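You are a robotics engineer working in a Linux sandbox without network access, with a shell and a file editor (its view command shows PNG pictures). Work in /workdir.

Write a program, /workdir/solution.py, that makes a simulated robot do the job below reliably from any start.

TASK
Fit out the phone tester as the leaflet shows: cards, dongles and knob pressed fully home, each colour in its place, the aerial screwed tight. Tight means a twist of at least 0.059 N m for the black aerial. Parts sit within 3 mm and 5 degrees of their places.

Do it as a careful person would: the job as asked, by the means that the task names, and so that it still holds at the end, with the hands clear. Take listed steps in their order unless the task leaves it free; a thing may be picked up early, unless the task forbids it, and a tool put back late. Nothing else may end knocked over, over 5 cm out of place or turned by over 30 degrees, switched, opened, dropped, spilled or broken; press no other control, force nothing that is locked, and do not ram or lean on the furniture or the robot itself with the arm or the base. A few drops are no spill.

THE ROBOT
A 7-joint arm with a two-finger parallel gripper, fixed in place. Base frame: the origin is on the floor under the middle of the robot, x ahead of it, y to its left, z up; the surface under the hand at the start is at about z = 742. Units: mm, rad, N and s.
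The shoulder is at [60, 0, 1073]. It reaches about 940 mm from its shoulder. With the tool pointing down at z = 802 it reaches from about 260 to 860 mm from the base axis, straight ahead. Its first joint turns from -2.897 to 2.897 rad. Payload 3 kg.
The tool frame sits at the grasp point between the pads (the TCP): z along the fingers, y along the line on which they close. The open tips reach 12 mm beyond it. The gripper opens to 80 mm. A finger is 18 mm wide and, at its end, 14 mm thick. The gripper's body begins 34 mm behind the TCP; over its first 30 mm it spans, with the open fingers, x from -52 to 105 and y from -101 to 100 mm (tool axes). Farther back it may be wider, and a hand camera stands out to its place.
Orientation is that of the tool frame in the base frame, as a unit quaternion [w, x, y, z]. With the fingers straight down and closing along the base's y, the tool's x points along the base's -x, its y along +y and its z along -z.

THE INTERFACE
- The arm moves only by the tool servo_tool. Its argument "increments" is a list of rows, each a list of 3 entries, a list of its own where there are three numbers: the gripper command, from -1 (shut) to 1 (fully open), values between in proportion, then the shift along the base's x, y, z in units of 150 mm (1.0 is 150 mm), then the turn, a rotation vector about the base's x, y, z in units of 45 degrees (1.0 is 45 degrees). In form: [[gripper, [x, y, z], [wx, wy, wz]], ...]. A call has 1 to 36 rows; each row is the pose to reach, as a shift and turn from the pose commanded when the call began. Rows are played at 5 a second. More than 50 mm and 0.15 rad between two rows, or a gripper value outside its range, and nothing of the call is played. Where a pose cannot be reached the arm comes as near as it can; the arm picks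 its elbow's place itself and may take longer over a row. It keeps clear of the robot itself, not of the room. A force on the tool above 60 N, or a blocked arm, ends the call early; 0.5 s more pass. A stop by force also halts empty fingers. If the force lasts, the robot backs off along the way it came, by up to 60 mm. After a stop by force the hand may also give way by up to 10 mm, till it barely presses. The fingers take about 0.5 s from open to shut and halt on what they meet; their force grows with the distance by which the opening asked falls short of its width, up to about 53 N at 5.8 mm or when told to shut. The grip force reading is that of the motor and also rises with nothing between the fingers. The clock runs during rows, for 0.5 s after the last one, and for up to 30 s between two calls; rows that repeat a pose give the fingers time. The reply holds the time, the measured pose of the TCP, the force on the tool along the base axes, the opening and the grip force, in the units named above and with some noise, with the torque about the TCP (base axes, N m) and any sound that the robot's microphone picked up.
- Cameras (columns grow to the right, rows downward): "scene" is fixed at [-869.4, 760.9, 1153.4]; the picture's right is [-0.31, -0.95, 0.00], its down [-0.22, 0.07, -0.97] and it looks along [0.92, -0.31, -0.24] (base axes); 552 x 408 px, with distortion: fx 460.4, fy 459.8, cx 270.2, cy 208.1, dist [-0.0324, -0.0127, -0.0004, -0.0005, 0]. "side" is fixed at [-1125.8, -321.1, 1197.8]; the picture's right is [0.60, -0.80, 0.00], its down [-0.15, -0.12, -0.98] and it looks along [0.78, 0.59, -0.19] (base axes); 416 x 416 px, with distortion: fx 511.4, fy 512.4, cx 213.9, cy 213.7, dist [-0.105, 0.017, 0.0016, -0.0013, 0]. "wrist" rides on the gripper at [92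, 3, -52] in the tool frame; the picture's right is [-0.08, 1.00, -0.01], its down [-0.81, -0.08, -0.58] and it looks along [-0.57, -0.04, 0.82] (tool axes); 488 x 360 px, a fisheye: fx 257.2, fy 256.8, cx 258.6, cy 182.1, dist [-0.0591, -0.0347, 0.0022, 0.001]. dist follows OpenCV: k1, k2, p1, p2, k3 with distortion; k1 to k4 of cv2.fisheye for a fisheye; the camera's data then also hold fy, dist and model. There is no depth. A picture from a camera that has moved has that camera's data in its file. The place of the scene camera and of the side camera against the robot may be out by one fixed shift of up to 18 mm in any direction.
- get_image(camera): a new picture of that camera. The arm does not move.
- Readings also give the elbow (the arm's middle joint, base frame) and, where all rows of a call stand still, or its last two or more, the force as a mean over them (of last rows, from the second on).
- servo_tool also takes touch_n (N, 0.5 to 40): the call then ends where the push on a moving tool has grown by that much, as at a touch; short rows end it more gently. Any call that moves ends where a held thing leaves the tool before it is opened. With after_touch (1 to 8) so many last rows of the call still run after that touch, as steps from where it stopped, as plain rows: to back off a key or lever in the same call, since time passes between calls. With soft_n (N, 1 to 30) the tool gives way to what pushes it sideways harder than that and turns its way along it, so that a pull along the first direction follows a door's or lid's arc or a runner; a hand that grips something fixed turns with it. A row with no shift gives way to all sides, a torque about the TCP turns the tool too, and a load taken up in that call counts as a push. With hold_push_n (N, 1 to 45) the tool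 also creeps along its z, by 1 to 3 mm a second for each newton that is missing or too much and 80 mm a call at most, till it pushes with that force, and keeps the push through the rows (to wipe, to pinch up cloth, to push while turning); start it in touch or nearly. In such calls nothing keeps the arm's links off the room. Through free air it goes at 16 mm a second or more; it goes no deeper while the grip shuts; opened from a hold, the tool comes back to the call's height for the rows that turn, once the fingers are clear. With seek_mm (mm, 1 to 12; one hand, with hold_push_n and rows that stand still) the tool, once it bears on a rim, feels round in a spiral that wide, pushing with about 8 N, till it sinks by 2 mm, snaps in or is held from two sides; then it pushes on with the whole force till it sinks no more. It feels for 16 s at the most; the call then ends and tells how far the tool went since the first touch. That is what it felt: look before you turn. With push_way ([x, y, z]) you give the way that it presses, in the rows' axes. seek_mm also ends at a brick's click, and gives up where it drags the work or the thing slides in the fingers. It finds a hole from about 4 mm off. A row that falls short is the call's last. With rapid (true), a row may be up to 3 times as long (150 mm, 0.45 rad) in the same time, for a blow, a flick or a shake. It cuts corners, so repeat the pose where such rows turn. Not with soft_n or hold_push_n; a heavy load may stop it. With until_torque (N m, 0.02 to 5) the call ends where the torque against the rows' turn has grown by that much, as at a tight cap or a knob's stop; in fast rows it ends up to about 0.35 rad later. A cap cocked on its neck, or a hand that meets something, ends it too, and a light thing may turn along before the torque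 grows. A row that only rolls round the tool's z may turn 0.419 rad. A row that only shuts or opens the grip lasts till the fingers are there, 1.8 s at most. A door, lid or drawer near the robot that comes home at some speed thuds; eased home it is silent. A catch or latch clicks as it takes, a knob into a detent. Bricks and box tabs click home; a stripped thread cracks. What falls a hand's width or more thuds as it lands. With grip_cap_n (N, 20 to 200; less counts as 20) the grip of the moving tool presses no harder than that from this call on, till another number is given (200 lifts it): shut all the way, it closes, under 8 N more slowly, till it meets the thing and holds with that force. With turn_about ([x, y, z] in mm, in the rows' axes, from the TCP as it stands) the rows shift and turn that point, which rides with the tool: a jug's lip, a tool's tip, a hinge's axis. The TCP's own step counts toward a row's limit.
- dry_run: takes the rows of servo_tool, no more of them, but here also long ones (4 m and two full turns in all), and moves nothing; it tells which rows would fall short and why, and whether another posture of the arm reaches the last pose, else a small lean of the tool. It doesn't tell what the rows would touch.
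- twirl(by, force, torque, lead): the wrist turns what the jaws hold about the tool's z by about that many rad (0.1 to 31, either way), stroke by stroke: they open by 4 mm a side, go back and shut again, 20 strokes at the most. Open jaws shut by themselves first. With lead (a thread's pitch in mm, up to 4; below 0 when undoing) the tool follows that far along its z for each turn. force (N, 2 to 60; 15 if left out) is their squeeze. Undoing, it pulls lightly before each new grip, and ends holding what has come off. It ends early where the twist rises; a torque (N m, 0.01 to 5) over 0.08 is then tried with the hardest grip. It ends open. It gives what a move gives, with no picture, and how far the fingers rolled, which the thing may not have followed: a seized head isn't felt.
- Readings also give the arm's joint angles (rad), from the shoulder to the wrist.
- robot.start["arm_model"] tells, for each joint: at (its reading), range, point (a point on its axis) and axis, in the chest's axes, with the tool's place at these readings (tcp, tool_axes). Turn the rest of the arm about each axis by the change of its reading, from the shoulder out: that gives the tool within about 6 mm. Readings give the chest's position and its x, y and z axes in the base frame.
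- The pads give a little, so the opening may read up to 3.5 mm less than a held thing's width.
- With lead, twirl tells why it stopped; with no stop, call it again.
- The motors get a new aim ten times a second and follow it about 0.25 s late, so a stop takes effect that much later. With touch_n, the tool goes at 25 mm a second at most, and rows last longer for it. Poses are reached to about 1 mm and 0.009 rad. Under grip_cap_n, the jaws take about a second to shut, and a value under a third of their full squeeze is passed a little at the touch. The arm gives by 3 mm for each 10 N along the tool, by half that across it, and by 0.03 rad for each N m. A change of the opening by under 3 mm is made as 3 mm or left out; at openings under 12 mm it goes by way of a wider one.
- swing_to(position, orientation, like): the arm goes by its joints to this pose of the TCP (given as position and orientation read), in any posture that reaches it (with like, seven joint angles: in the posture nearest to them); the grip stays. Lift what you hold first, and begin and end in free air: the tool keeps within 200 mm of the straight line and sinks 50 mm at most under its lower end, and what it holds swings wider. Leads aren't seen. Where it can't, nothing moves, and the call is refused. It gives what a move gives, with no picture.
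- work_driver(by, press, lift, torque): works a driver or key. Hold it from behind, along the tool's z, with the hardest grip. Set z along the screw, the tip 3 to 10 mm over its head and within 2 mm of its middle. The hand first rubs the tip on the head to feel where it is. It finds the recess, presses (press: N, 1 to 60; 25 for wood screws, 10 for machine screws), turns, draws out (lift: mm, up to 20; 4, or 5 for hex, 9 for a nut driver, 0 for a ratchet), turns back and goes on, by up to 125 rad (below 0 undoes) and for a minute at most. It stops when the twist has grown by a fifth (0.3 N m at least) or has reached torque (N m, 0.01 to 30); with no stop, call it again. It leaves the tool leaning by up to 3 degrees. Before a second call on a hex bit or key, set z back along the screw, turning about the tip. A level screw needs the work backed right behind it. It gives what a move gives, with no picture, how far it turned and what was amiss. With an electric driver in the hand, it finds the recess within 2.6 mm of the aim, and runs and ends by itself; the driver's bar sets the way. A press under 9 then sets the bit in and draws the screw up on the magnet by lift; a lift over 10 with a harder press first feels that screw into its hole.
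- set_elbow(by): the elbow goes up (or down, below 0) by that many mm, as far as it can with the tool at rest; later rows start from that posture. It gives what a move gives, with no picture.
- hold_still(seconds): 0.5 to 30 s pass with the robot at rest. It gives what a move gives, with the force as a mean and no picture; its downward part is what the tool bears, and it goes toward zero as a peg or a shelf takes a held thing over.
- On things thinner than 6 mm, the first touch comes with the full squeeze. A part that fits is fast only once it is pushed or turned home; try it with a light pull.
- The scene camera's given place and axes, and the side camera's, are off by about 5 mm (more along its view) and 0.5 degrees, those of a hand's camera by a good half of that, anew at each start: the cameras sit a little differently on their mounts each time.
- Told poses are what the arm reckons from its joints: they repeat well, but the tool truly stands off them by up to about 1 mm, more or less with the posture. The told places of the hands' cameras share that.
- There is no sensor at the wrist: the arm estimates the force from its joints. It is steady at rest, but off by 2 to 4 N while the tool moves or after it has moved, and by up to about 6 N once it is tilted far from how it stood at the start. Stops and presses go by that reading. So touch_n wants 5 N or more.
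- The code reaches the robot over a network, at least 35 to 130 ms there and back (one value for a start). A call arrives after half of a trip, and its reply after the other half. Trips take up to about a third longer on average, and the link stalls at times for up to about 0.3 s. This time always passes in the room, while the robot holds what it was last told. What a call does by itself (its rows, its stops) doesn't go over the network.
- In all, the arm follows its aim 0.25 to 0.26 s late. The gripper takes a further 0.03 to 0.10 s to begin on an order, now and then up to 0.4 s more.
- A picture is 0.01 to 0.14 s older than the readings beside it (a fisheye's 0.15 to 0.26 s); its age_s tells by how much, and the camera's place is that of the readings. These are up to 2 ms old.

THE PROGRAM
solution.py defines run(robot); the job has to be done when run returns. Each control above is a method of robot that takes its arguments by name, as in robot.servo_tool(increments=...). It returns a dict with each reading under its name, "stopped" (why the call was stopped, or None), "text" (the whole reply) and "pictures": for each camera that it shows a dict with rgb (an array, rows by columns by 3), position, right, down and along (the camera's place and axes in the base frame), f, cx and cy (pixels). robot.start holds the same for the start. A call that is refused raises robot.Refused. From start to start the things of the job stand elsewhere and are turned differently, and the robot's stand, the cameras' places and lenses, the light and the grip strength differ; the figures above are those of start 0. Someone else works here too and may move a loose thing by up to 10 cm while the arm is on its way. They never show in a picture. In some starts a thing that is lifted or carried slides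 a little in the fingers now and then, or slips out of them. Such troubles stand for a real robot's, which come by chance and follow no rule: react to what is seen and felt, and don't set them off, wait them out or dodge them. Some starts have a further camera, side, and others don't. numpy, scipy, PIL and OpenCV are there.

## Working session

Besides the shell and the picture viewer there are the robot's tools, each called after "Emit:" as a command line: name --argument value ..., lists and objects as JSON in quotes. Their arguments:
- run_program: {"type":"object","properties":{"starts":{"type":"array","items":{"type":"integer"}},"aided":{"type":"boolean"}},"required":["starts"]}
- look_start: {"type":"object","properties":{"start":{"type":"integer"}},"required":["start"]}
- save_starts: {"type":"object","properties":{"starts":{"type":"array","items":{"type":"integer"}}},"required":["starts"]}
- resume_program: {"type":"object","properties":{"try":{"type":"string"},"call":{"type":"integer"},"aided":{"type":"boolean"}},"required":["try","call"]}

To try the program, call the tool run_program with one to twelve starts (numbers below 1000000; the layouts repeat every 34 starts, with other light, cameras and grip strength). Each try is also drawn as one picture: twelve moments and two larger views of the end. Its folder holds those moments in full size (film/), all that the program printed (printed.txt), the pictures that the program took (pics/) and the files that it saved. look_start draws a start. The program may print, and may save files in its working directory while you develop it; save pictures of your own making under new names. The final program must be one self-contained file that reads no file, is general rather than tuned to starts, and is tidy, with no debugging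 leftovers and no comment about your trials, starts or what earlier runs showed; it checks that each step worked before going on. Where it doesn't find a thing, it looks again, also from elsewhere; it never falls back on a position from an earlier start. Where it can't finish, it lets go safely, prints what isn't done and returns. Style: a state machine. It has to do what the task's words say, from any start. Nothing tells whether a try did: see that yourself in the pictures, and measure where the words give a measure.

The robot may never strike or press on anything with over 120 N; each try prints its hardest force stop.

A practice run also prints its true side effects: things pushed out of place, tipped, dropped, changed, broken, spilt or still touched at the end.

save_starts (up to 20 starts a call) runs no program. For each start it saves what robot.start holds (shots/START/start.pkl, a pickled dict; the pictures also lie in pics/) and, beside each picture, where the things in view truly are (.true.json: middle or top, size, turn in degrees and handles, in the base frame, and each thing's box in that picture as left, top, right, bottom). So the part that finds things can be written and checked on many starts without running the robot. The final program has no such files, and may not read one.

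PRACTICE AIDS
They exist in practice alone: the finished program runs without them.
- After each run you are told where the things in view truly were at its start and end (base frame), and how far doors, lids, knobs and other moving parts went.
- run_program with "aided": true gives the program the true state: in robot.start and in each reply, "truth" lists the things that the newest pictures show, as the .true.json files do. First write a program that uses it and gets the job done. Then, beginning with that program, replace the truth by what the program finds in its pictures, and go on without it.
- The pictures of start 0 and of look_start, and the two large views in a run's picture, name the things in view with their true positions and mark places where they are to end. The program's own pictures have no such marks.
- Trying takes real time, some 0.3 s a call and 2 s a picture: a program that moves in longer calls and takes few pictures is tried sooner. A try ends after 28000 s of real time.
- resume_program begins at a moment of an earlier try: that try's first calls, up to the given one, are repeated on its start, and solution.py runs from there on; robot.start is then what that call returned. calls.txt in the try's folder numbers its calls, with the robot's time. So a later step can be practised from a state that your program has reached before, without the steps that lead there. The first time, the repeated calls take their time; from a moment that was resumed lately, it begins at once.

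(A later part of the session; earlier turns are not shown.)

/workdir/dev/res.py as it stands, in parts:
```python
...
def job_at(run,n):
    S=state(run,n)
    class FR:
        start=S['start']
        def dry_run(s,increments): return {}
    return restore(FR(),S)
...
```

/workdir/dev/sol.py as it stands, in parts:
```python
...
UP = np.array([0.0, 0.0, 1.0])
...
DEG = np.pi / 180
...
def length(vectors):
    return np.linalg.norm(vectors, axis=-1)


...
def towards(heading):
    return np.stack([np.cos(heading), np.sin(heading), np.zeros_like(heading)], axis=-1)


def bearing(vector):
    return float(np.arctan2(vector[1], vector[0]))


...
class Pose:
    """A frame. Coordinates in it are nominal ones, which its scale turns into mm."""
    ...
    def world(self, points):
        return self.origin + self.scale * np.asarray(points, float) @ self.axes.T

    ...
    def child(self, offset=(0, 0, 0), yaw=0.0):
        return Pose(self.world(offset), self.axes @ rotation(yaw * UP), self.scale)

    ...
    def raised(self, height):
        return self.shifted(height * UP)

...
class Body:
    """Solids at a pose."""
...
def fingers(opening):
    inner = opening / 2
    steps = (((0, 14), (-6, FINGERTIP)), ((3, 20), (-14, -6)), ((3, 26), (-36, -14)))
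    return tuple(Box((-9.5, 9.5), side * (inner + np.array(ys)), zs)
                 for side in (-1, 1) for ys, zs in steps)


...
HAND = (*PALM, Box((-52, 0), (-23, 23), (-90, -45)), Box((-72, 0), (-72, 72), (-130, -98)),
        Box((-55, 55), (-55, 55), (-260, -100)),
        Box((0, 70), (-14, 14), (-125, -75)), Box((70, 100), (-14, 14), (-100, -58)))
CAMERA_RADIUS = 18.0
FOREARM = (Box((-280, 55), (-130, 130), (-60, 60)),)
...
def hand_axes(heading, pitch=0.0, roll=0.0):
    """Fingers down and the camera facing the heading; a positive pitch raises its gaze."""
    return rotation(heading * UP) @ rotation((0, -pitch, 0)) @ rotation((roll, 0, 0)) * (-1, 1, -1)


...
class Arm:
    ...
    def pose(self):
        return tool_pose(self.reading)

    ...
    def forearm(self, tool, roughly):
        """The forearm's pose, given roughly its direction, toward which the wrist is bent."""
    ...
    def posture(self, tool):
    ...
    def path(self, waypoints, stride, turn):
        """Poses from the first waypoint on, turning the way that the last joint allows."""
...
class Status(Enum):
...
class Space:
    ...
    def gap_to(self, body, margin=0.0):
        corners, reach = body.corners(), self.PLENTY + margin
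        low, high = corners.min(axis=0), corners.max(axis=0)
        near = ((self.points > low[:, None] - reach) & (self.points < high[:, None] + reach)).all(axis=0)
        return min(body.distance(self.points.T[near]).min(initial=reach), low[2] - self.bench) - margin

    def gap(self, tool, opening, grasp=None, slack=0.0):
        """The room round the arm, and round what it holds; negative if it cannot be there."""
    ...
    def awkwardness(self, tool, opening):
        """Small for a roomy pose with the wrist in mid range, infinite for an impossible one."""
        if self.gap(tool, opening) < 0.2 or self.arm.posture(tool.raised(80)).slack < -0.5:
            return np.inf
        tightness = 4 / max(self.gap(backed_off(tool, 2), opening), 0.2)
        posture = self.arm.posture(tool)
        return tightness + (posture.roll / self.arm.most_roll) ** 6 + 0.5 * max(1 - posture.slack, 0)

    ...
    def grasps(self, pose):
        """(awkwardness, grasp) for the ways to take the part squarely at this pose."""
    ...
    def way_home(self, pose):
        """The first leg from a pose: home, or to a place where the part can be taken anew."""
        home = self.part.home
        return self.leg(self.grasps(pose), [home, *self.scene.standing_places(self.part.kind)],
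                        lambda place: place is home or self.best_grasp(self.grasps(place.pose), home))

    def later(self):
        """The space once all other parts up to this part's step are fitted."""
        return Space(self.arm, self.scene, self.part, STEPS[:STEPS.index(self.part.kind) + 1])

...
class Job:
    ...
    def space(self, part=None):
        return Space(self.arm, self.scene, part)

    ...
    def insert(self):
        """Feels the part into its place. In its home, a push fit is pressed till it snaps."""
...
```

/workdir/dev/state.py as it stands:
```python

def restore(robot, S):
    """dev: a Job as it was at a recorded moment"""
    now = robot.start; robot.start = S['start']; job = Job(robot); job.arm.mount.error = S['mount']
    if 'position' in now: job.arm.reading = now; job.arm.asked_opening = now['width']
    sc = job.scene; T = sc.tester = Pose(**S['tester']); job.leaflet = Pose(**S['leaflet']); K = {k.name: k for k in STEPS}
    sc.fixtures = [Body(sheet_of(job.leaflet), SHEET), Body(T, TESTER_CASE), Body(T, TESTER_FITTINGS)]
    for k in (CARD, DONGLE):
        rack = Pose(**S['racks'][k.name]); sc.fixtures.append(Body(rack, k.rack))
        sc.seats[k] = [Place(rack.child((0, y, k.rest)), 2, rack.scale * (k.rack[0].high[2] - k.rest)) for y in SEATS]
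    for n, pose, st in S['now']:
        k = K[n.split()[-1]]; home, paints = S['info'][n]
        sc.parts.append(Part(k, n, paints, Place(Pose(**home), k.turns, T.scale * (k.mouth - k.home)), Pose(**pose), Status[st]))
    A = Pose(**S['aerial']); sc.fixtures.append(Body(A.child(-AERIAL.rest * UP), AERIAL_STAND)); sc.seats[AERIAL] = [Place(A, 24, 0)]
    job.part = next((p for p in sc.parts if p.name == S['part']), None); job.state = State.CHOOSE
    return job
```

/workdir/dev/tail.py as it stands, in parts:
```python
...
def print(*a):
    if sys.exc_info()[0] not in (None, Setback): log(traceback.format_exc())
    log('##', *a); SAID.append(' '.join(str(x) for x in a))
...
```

```bash
cd /workdir/dev; cat > t49.py <<'E'
from res import *
job=job_at('026_start41',40); sc,arm=job.scene,job.arm; T=sc.tester; k=sc.parts[-2]
sp=job.space(k).later()
out=bearing(k.pose.origin-arm.shoulder)
for short,rise in ((0,0),(0,2),(4,0),(4,2)):
  print(short,rise)
  for pitch in (27.5,30,32.5,35,37.5):
    row=[]
    for h in (160,170,180,190):
        tool=Pose(k.pose.world(11*UP)-short*towards(out)+rise*UP,hand_axes(out+h*DEG,-pitch*DEG)).child(-6.5*UP)
        po=arm.posture(tool); span=length(po.forearm.origin-arm.shoulder)
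        gs=[sp.gap_to(Body(tool,fingers(33))),sp.gap_to(Body(tool,sp.camera),CAMERA_RADIUS),sp.gap_to(Body(tool,HAND),1.5)]
        row.append('%5.1f s%4.1f %s%4.1f |'%(span,po.slack,'fch'[np.argmin(gs)],min(gs)))
    print(pitch,*row)
E
python3 t49.py; grep -E "knob" ../runs/020_start7/log.txt | grep -v get_i | head -12 | cut -c1-140
```

```text
0 0
27.5 730.8 s-4.8 f 1.9 | 727.6 s-3.7 f 1.9 | 726.6 s-3.4 f 1.9 | 727.6 s-3.7 f 1.9 |
30 726.6 s-3.4 f 1.6 | 723.4 s-2.3 f 1.6 | 722.3 s-1.9 f 1.6 | 723.4 s-2.3 f 1.6 |
32.5 722.9 s-2.1 f 1.4 | 719.6 s-1.0 f 1.4 | 718.5 s-0.7 f 1.4 | 719.6 s-1.0 f 1.4 |
35 719.7 s-1.1 f 1.2 | 716.5 s-0.0 f 1.2 | 715.3 s 0.4 f 1.2 | 716.5 s-0.0 f 1.2 |
37.5 717.1 s-0.2 f 1.0 | 713.9 s 0.9 f 1.0 | 712.7 s 1.3 f 1.0 | 713.9 s-0.2 f 1.0 |
0 2
27.5 730.3 s-4.6 f 3.9 | 727.1 s-3.5 f 3.9 | 726.1 s-3.2 f 3.9 | 727.1 s-3.5 f 3.9 |
30 726.2 s-3.2 f 3.6 | 722.9 s-2.1 f 3.6 | 721.8 s-1.8 f 3.6 | 722.9 s-2.1 f 3.6 |
32.5 722.5 s-2.0 f 3.4 | 719.1 s-0.9 f 3.4 | 718.0 s-0.5 f 3.4 | 719.1 s-0.9 f 3.4 |
35 719.2 s-0.9 f 3.2 | 716.0 s 0.2 f 3.2 | 714.8 s 0.6 f 3.2 | 716.0 s 0.2 f 3.2 |
37.5 716.6 s-0.0 f 3.0 | 713.4 s 1.0 f 3.0 | 712.1 s 1.5 f 3.0 | 713.4 s-0.3 f 3.0 |
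4 0
27.5 726.9 s-3.5 f 1.9 | 723.7 s-2.4 f 1.9 | 722.7 s-2.1 f 1.9 | 723.7 s-2.4 f 1.9 |
30 722.8 s-2.1 f 1.6 | 719.5 s-1.0 f 1.6 | 718.4 s-0.6 f 1.6 | 719.5 s-1.0 f 1.6 |
32.5 719.1 s-0.9 f 1.4 | 715.9 s 0.2 f 1.4 | 714.7 s 0.6 f 1.4 | 715.9 s 0.2 f 1.4 |
35 716.1 s 0.1 f 1.2 | 712.8 s 1.2 f 1.2 | 711.5 s 1.7 f 1.2 | 712.8 s 0.3 f 1.2 |
37.5 713.6 s 1.0 f 1.0 | 710.2 s 2.1 f 1.0 | 708.8 s 2.6 f 1.0 | 710.2 s-0.6 f 1.0 |
4 2
27.5 726.4 s-3.3 f 3.9 | 723.3 s-2.3 f 3.9 | 722.2 s-1.9 f 3.9 | 723.3 s-2.3 f 3.9 |
30 722.3 s-1.9 f 3.6 | 719.0 s-0.8 f 3.6 | 717.9 s-0.5 f 3.6 | 719.0 s-0.8 f 3.6 |
32.5 718.6 s-0.7 f 3.4 | 715.4 s 0.4 f 3.4 | 714.2 s 0.8 f 3.4 | 715.4 s 0.4 f 3.4 |
35 715.7 s 0.3 f 3.2 | 712.2 s 1.4 f 3.2 | 710.9 s 1.9 f 3.2 | 712.2 s 0.3 f 3.2 |
37.5 713.1 s 1.1 f 3.0 | 709.7 s 2.3 f 3.0 | 708.3 s 2.7 f 3.0 | 709.7 s-0.7 f 3.0 |
#> plan knob pitch -35 w 21  (array([ 105., -120.,    0.]), 0) cpu 8
235 PICK knob servo  t 396.5 [ 46.8 -46.8 154. ]  F [0.5 1.2 3.6] w 50.8 q7 -2.06/-2.27 el -62  
237 PICK knob servo  t 399.4 [241.4  22.7  50.8]  F [1.9 1.3 1.7] w 50.8 q7 -2.80/-3.06 el -34  
239 PICK knob servo  t 400.7 [241.5  22.6  50.8]  F [1.6 1.  1.8] w 32.7 q7 -2.80/-3.06 el -34  
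240 PICK knob servo touch_n t 403.0 [241.5  23.8  16.3]  F [1.2 2.  2.3] w 32.7 q7 -2.86/-3.06 el -18  
241 PICK knob servo  t 404.2 [241.6  23.7  16.3]  F [ 1.2  1.7 -0.1] w 32.7 q7 -2.86/-3.07 el -20  
242 PICK knob servo  t 405.4 [241.5  23.7  16.3]  F [0.9 1.2 0.7] w 20.1 q7 -2.85/-3.05 el -19  
243 PICK knob servo  t 407.2 [241.4  23.   50.6] foot[141.6 142.5  34.3] F [0.4 0.3 3.4] w 20.1 q7 -2.79/-3.07 el -35  
244 CARRY knob dry_r {'would fall short': 'row 8, 9, 10, 11 (row 8: joint 2, 7 at its end (1 is at the shoulder); short by 7.0 mm and 2.147 
245 CARRY knob dry_r {'would fall short': 'row 8, 9, 10, 11 (row 8: joint 2, 7 at its end (1 is at the shoulder); short by 7.0 mm and 2.147 
246 CARRY knob dry_r {'would fall short': 'row 8, 9, 10, 11 (row 8: joint 2, 7 at its end (1 is at the shoulder); short by 7.0 mm and 2.147 
247 CARRY knob dry_r {'would fall short': 'row 8, 9, 10, 11 (row 8: joint 2, 7 at its end (1 is at the shoulder); short by 7.0 mm and 2.147 
```

```bash
cd /workdir/dev; cat > t49.py <<'E'
from res import *
job=job_at('026_start41',40); sc,arm=job.scene,job.arm; T=sc.tester; k=sc.parts[-2]
sp=job.space(k).later()
out=bearing(k.pose.origin-arm.shoulder)
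for h in (170,180,190):
    tool=Pose(k.pose.world(11*UP),hand_axes(out+h*DEG,-35*DEG)).child(-6.5*UP)
    po=arm.posture(tool)
    print([round(arm.posture(tool.raised(z)).slack,1) for z in (0,40,80,120)],sp.gap(tool,33),sp.gap_to(Body(po.forearm,FOREARM)),sp.awkwardness(tool,33))
print(k.pose.tilt,bearing(k.pose.axes[2]),(k.pose.yaw-out)/DEG)
E
python3 t49.py; grep -n "^#" ../runs/026_start41/log.txt | grep -i -A1 "knob" | head -5 | cut -c1-120; python3 - <<'E'
import sys; sys.path.insert(0,'/workdir/dev')
from res import *
job=job_at('026_start41',595); sc=job.scene; k=sc.parts[-2]
for p in sc.parts[:8]: p.status=Status.FITTED; p.pose=p.home.pose
sp=job.space(k); print(sp.grasps(k.pose),sp.way_home(k.pose))
E
```

```text
[np.float64(-0.0), np.float64(3.1), np.float64(5.6), np.float64(7.4)] -1.0 -11.234951476620878 inf
[np.float64(0.4), np.float64(3.6), np.float64(5.3), np.float64(5.3)] -13.740709566568114 -13.740709566568114 inf
[np.float64(-0.0), np.float64(0.4), np.float64(0.5), np.float64(0.7)] -1.0 -10.810191329232829 inf
0.0 0.0 -47.078624723503665
525:## CHOOSE knob: there is no room to grasp it
559:## FIND knob: it was not found
593:## FIND knob: it was not found
601:#> swing knob [1.138, 0.41, -0.091, 1.777, 0.045, 0.962, -0.028]
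627:## FIND knob: it was not found
[] None
```

```bash
cd /workdir && wc -l src/*.py && ls dev
```

```text
   30 src/00_head.py
  265 src/10_geometry.py
  166 src/20_models.py
  278 src/30_vision.py
  337 src/40_finders.py
  196 src/50_arm.py
  344 src/60_plan.py
  417 src/70_job.py
 2033 total
40_finders.v3.txt
base.py
build.sh
cal20.pkl
cal22.pkl
cal3.pkl
cal8.pkl
cam.py
cases.pkl
cases.py
cases_old.pkl
dims.py
ed.py
exp.py
exp2.py
exp3.py
fb.py
fcol.py
fit0.py
fv
fv.py
hard.txt
kb.py
mkexp.py
paints.pkl
par.sh
res.py
sheet.py
sim.py
sol.py
state.py
story.py
sv
sv.py
svcol.py
t1.py
t10.py
t11.py
t12.py
t13.py
t14.py
t15.py
t16.py
t16b.py
t17.py
t18.py
t19.py
t2.py
t20.py
t21.py
t22.py
t23.py
t24.py
t25.py
t26.py
t27.py
t28.py
t29.py
t3.py
t30.py
t31.py
t32.py
t33.py
t34.py
t35.py
t36.py
t37.py
t38.py
t39.py
t4.py
t40.py
t41.py
t42.py
t43.py
t44.py
t45.py
t46.py
t47.py
t48.py
t49.py
t5.py
t6.py
t7.py
t8.py
t9.py
tail.py
util.py
```

```bash
cd /workdir && cat src/60_plan.py
```

```text
# ---------------------------------------------------------------------------------------------
# Choosing grasps, places and routes that keep clear of everything
# ---------------------------------------------------------------------------------------------

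HOVER = 35.0
STEPS = (CARD, DONGLE, KNOB, AERIAL)
STANDING = 12 * DEG
LEANS = sorted(itertools.product(np.arange(-45, 31, 15) * DEG, np.arange(-14, 15, 14) * DEG), key=length)
SPARE_SPOTS = [(x, y, 0) for y in (-120, -165) for x in (-45, 105, -110, 30)]


@dataclass(frozen=True, eq=False)
class Place:
    pose: Pose       # of a part that sits there
    turns: int       # in so many equal turns it may sit there
    depth: float     # by so much it sinks in
    steady: bool = True


class Status(Enum):
    WAITING = auto()
    HELD = auto()
    LOST = auto()
    FITTED = auto()


@dataclass(eq=False)
class Part:
    kind: Kind
    name: str
    paints: list
    home: Place
    pose: Pose       # where it was last known to be
    status: Status = Status.WAITING
    misgrips: list = field(default_factory=list)   # its poses in the tool at failed picks and at pushes

    def contrasted(self, view):
        """The view in which to look for the outline of its kind."""
        return view.sorted_against(self.paints[0]) if self.kind is KNOB else view

    def sits_in(self, place):
        offset = self.pose.origin - place.pose.origin
        return length(offset[:2]) < 3 and offset[2] < place.depth + 1 and self.pose.tilt < 10 * DEG


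class Scene:
    """What is known of the things on the bench."""

    def __init__(self):
        self.tester, self.fixtures, self.parts = None, [], []
        self.seats = {kind: [] for kind in STEPS}

    def bodies(self, without=None, done=()):
        """All but one part; parts of the steps that are taken as done are in their homes."""
        return self.fixtures + [
            Body(part.home.pose if part.kind in done else part.pose, part.kind.solids)
            for part in self.parts
            if part is not without and part.status in (Status.WAITING, Status.FITTED)]

    def is_loose(self, part):
        return not any(part.sits_in(place) for place in (part.home, *self.seats[part.kind]))

    def free_seats(self, part):
        others = [other for other in self.parts if other is not part and other.status is Status.WAITING]
        return [seat for seat in self.seats[part.kind] if not any(other.sits_in(seat) for other in others)]

    def standing_places(self, kind):
        spots = [Place(self.tester.child(spot), kind.turns, 0) for spot in SPARE_SPOTS]
        return spots if kind.is_round else self.seats[kind]

    def lying_places(self, kind, pose):
        """Places at the spare spots where the part leans as it does at this pose."""
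        middle, lowest = pose.world(kind.middle), Body(pose, kind.solids).surface()[:, 2].min()
        for spot, yaw in itertools.product(SPARE_SPOTS, np.arange(0, 360, 30) * DEG):
            shift = self.tester.world(spot) - (*middle[:2], lowest)
            yield Place(pose.turned(yaw * UP, middle).shifted(shift), 1, 0, steady=False)


@dataclass(frozen=True, eq=False)
class Grasp:
    kind: Kind
    held: Pose       # the part within the tool's frame
    width: float
    opening: float
    bite: float      # by so much the fingertips reach under the grasp point


@dataclass(frozen=True, eq=False)
class Stroke:
    """A move of the shut fingertips that pushes a fallen part along, or drags it by its top."""
    start: Pose
    way: np.ndarray
    distance: int
    drags: bool

    @property
    def shift(self):
        return self.distance * self.way


def way_out(tool):
    """The most upward direction in which open jaws can leave what is between them."""
    return unit(UP - tool.axes[2, 1] * tool.axes[:, 1])


def backed_off(tool, distance=HOVER):
    return tool.shifted(distance * way_out(tool))


def fingertips_at(point, axes, opening):
    """The pose of the tool over a point, with the fingertips as low as that point."""
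    tool = Pose(point, axes)
    return tool.raised(point[2] - Body(tool, fingers(opening)).corners()[:, 2].min())


def lean_of(tool):
    return np.pi - tool.tilt


def apart(one, other):
    """How much two poses differ, with 2 degrees counting as a millimetre."""
    between = one.within(other)
    return length(between.origin) + length(rotation_vector(between.axes)) / (2 * DEG)


def free_run(is_free, most):
    """The longest distance, in steps of 10 mm, up to which all is free."""
    return max(itertools.takewhile(is_free, range(0, most + 1, 10)), default=0)


def ranked(scored):
    return sorted((entry for entry in scored if entry[0] < np.inf), key=lambda entry: entry[0])


def least(scored):
    return min(scored, key=lambda entry: entry[0], default=(np.inf, None))


class Space:
    """The free room for the arm while it deals with one part."""
    PLENTY = 25.0

    def __init__(self, arm, scene, part=None, done=()):
        self.arm, self.scene, self.part = arm, scene, part
        self.bench = scene.tester.origin[2] if scene.tester else ROUGH_BENCH_HEIGHT
        self.points = np.hstack([np.empty((3, 0))]
                                + [body.surface().T for body in scene.bodies(part, done)]).copy()
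        self.camera = (Box(*(arm.camera.world((0, 0, -8))[:, None] + (0, 0))),)

    def gap_to(self, body, margin=0.0):
        corners, reach = body.corners(), self.PLENTY + margin
        low, high = corners.min(axis=0), corners.max(axis=0)
        near = ((self.points > low[:, None] - reach) & (self.points < high[:, None] + reach)).all(axis=0)
        return min(body.distance(self.points.T[near]).min(initial=reach), low[2] - self.bench) - margin

    def gap(self, tool, opening, grasp=None, slack=0.0):
        """The room round the arm, and round what it holds; negative if it cannot be there."""
        bodies = [(Body(tool, fingers(round(opening))), 0), (Body(tool, self.camera), CAMERA_RADIUS),
                  (Body(tool, HAND), 1.5)]
        if grasp:
            bodies.append((Body(tool.carrying(grasp.held), grasp.kind.solids), 0))
        gap = self.PLENTY
        for body, margin in bodies:
            gap = min(gap, self.gap_to(body, margin))
            if gap < 0:
                return gap
        posture = self.arm.posture(tool)
        return min(gap, self.gap_to(Body(posture.forearm, FOREARM))) if posture.slack > slack else -1.0

    def awkwardness(self, tool, opening):
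        """Small for a roomy pose with the wrist in mid range, infinite for an impossible one."""
        if self.gap(tool, opening) < 0.2 or self.arm.posture(tool.raised(80)).slack < -0.5:
            return np.inf
        tightness = 4 / max(self.gap(backed_off(tool, 2), opening), 0.2)
        posture = self.arm.posture(tool)
        return tightness + (posture.roll / self.arm.most_roll) ** 6 + 0.5 * max(1 - posture.slack, 0)

    def route(self, goal, grasp=None):
        """Waypoints to the goal, over whatever stands between, or None."""
        arm, start = self.arm, self.arm.pose

        def free_ways(upright):
            for level in min(start.origin[2], goal.origin[2]) + np.arange(0, 250, 12):
                first, last = (pose.raised(max(level - pose.origin[2], 0)) for pose in (start, goal))
                over = [first, arm.upright_between(first, last), last] if upright else [first, last]
                if all(self.gap(pose, arm.opening, grasp, -1) > 10
                       for pose in over + arm.path(over, 15, 0.12)):
                    yield [*over, goal]

        ways = (way for upright in (False, True) for way in itertools.islice(free_ways(upright), 0, 5, 4))
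        return next(filter(arm.can_follow, ways), None)

    def grasp_at(self, tool, pose, width, clearance):
        """(awkwardness, grasp) with the tool here or, on a fallen part, as deep as it can go."""
        opening, bite = round(width) + clearance, np.abs(way_out(tool) @ tool.axes) @ (9, 0, FINGERTIP)
        back = int(bite - 1) if pose.tilt > STANDING else 0
        while back > 0 and self.gap(backed_off(tool, back - 1), opening) > 0.3:
            back -= 1
        tool, bite = backed_off(tool, back), bite - back
        failures = sum(apart(pose.holder(held), tool) < 6 for held in self.part.misgrips)
        return (self.awkwardness(tool, opening) + max(3 - bite, 0) + 2 * failures ** 2,
                Grasp(self.part.kind, pose.within(tool), width, opening, bite))

    def grasps(self, pose):
        """(awkwardness, grasp) for the ways to take the part squarely at this pose."""
        kind, size, stands = self.part.kind, pose.scale, pose.tilt <= STANDING
        sides = 4 if not kind.is_round else kind.turns if stands else 2
        found = {}
        for height, side, pitch in itertools.product([kind.grip] if stands else kind.fallen_grips,
                                                     range(sides), np.arange(-90, 91, 5 if stands else 2.5) * DEG):
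            heading = 2 * np.pi * side / sides + kind.is_round * bearing(pose.axes[2])
            by_edges = sides == 4 and side % 2
            tool = pose.carrying(Pose(size * height * UP, hand_axes(heading, pitch))).child(-kind.inset * UP)
            if lean_of(tool) < 55 * DEG and abs(tool.axes[2, 1]) < 0.7:
                cost, grasp = self.grasp_at(tool, pose, size * kind.widths[by_edges], 12)
                found.setdefault((height, pitch, side * (sides <= 4)), []).append(
                    (cost + 2 * np.hypot(pitch, lean_of(tool)) + 2 * by_edges, grasp))
        return ranked(least(alike) for alike in found.values())

    def pinches(self):
        """Like grasps, but from any side and anywhere along the part, which may turn in the jaws."""
        kind, pose, found = self.part.kind, self.part.pose, []
        points = Body(pose, kind.solids).surface(2)
        for lean, share, heading in itertools.product(LEANS, np.arange(0.2, 1, 0.15), range(0, 360, 15)):
            tool = Pose(pose.world(share * kind.top * UP),
                        hand_axes(bearing(pose.axes[:, 2]) + heading * DEG, *lean))
            beside, across, _ = tool.local(points).T
            between = np.abs(beside) < 10
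            low, high = across[between].min(), across[between].max()
            turn = (np.ptp(across) > high - low + 3) * np.arcsin(0.99 * abs(tool.axes[:, 1] @ pose.axes[:, 2]))
            if high - low < WIDE_OPEN - 18 and turn < 48 * DEG:
                cost, grasp = self.grasp_at(tool.child((0, (low + high) / 2, 0)), pose, high - low, 8)
                on_pads = across[between & (pose.holder(grasp.held).local(points)[:, 2] < FINGERTIP - 3)]
                if len(on_pads) and np.ptp(on_pads) > 0.85 * grasp.width:
                    found.append((cost + 4 * turn + 2 * lean_of(tool) + 3 * abs(share - 0.6), grasp))
        return ranked(found)

    def placing(self, grasp, place):
        """The awkwardness and the tool's pose for the best way to set a held part in a place."""
        tools = [place.pose.child(yaw=2 * np.pi * turn / place.turns).holder(grasp.held)
                 for turn in range(place.turns)]
        return least((self.awkwardness(tool, grasp.opening), tool) for tool in tools)

    def best_grasp(self, grasps, place):
        """The best of these grasps for bringing the part to a place, or None."""
        best = np.inf, None
        if self.gap_to(Body(place.pose.raised(place.depth + 4), self.part.kind.solids)) > 3:
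            for cost, grasp in grasps:
                if cost < best[0]:
                    best = least([best, (cost + self.placing(grasp, place)[0], grasp)])
        return best[1]

    def leg(self, grasps, places, leads_on):
        """The grasp and the first of these places to bring the part to, if it leads on."""
        for place in places:
            grasp = self.best_grasp(grasps, place)
            if grasp and leads_on(place):
                return grasp, place
        return None

    def way_home(self, pose):
        """The first leg from a pose: home, or to a place where the part can be taken anew."""
        home = self.part.home
        return self.leg(self.grasps(pose), [home, *self.scene.standing_places(self.part.kind)],
                        lambda place: place is home or self.best_grasp(self.grasps(place.pose), home))

    def later(self):
        """The space once all other parts up to this part's step are fitted."""
        return Space(self.arm, self.scene, self.part, STEPS[:STEPS.index(self.part.kind) + 1])

    def way_aside(self):
        """A leg to a spare spot, from which there will be a way home."""
        scene, kind, pose, later = self.scene, self.part.kind, self.part.pose, self.later()
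        if pose.tilt <= STANDING:
            return self.leg(self.grasps(pose), scene.standing_places(kind),
                            lambda place: later.way_home(place.pose))
        pinches, places = self.pinches(), list(scene.lying_places(kind, pose))

        @lru_cache(None)
        def leads_on(place, yaw=0.0):
            lying = kind.settled(place.pose, self.bench)
            return later.way_home(lying.turned(yaw * UP, lying.world(kind.middle)))

        def surely_leads_on(place):
            return all(leads_on(place, yaw * DEG) for yaw in (-12, 12))

        return self.leg(pinches[:4], places, surely_leads_on) or self.leg(pinches[:30], places, leads_on)

    def can_shift(self, shift):
        return self.gap_to(Body(self.part.pose.shifted(shift + 2 * UP), self.part.kind.solids)) > -1.5

    def roomy_shifts(self):
        """Shifts of the fallen part after which there would be room for several pinches across it."""
        pose, ticks = self.part.pose, range(-210, 211, 14)
        corners, heading = Body(pose, self.part.kind.solids).corners(), bearing(pose.axes[:, 2])
        under = np.append(corners.mean(axis=0)[:2], corners[:, 2].min() + 2)
        opening = round(np.ptp(corners @ towards(heading + QUARTER))) + 20
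        tools = [fingertips_at(under, hand_axes(heading + turn, *lean), opening)
                 for lean in LEANS for turn in (0, np.pi)]
        shifts = filter(self.can_shift, np.array(list(itertools.product(ticks, ticks, [0]))))
        return np.reshape([shift for shift in shifts
                           if sum(self.gap(tool.shifted(shift), opening) > 1 for tool in tools) > 3], (-1, 3))

    def strokes(self, heading, drags):
        """The longest strokes this way, for various poses of the hand."""
        pose, way = self.part.pose, towards(heading)
        points, middle = Body(pose, self.part.kind.solids).surface(3), pose.world(self.part.kind.middle)
        most = free_run(lambda run: self.can_shift(run * way), 160)
        turns = sorted(np.arange(0, 360, 15) * DEG, key=lambda turn: -np.cos(4 * turn))
        line = Pose.level((*middle[:2], points[:, 2].min()), heading)
        approach, starts = ((-UP, [(0, 0, 80), (10, 0, 80)]) if drags
                            else (way, [(-80, aside, rise) for rise in (1.2, 6.5) for aside in (0, 7, -7)]))
        for lean, turn, start in itertools.product(LEANS * (most > 10), turns, starts):
            tool = fingertips_at(line.world(start), hand_axes(heading + turn, *lean), 0)
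            ahead = Body(tool, fingers(0)).entry(points, -approach).min()
            tool = tool.shifted(min(ahead - 4 * (not drags), 80) * approach)
            if ahead < 80 and all(apart(pose.holder(held), tool) > 6 for held in self.part.misgrips):
                distance = free_run(lambda run: self.gap(tool.shifted(run * way), 0) > 0.5, most)
                if distance > 10:
                    yield Stroke(tool, way, distance, drags)

    def sweep(self):
        """The stroke that brings the fallen part nearest to where there is room, or None."""
        roomy = self.roomy_shifts()
        strokes = [replace(stroke, distance=distance)
                   for turn, drags in itertools.product(np.arange(0, 360, 15) * DEG, (False, True))
                   for stroke in itertools.islice(self.strokes(self.scene.tester.yaw + turn, drags), 12)
                   for distance in range(20, stroke.distance + 1, 10)]
        drag_cost = {CARD: -70, DONGLE: 15}.get(self.part.kind, 200) + 15 * len(self.part.misgrips)
        return least((np.sort(length(roomy - stroke.shift))[:5].sum() / 5 + 0.1 * stroke.distance
                      + stroke.drags * drag_cost, stroke) for stroke in strokes)[1]

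    def over(self, point, opening):
        """The roomiest pose of the tool at a point. It leans only if it has to."""
        outward = towards(bearing(point - self.arm.shoulder))
        for lean in np.arange(0, 9, 0.5) * DEG:
            tools = [Pose(point, rotation(lean * np.cross(outward, UP)) @ hand_axes(heading))
                     for heading in self.scene.tester.yaw + np.arange(0, 360, 15) * DEG]
            cost, tool = least((self.awkwardness(tool, opening), tool) for tool in tools)
            if cost < np.inf:
                return tool
        raise Setback("there is no room for the hand over it")
```

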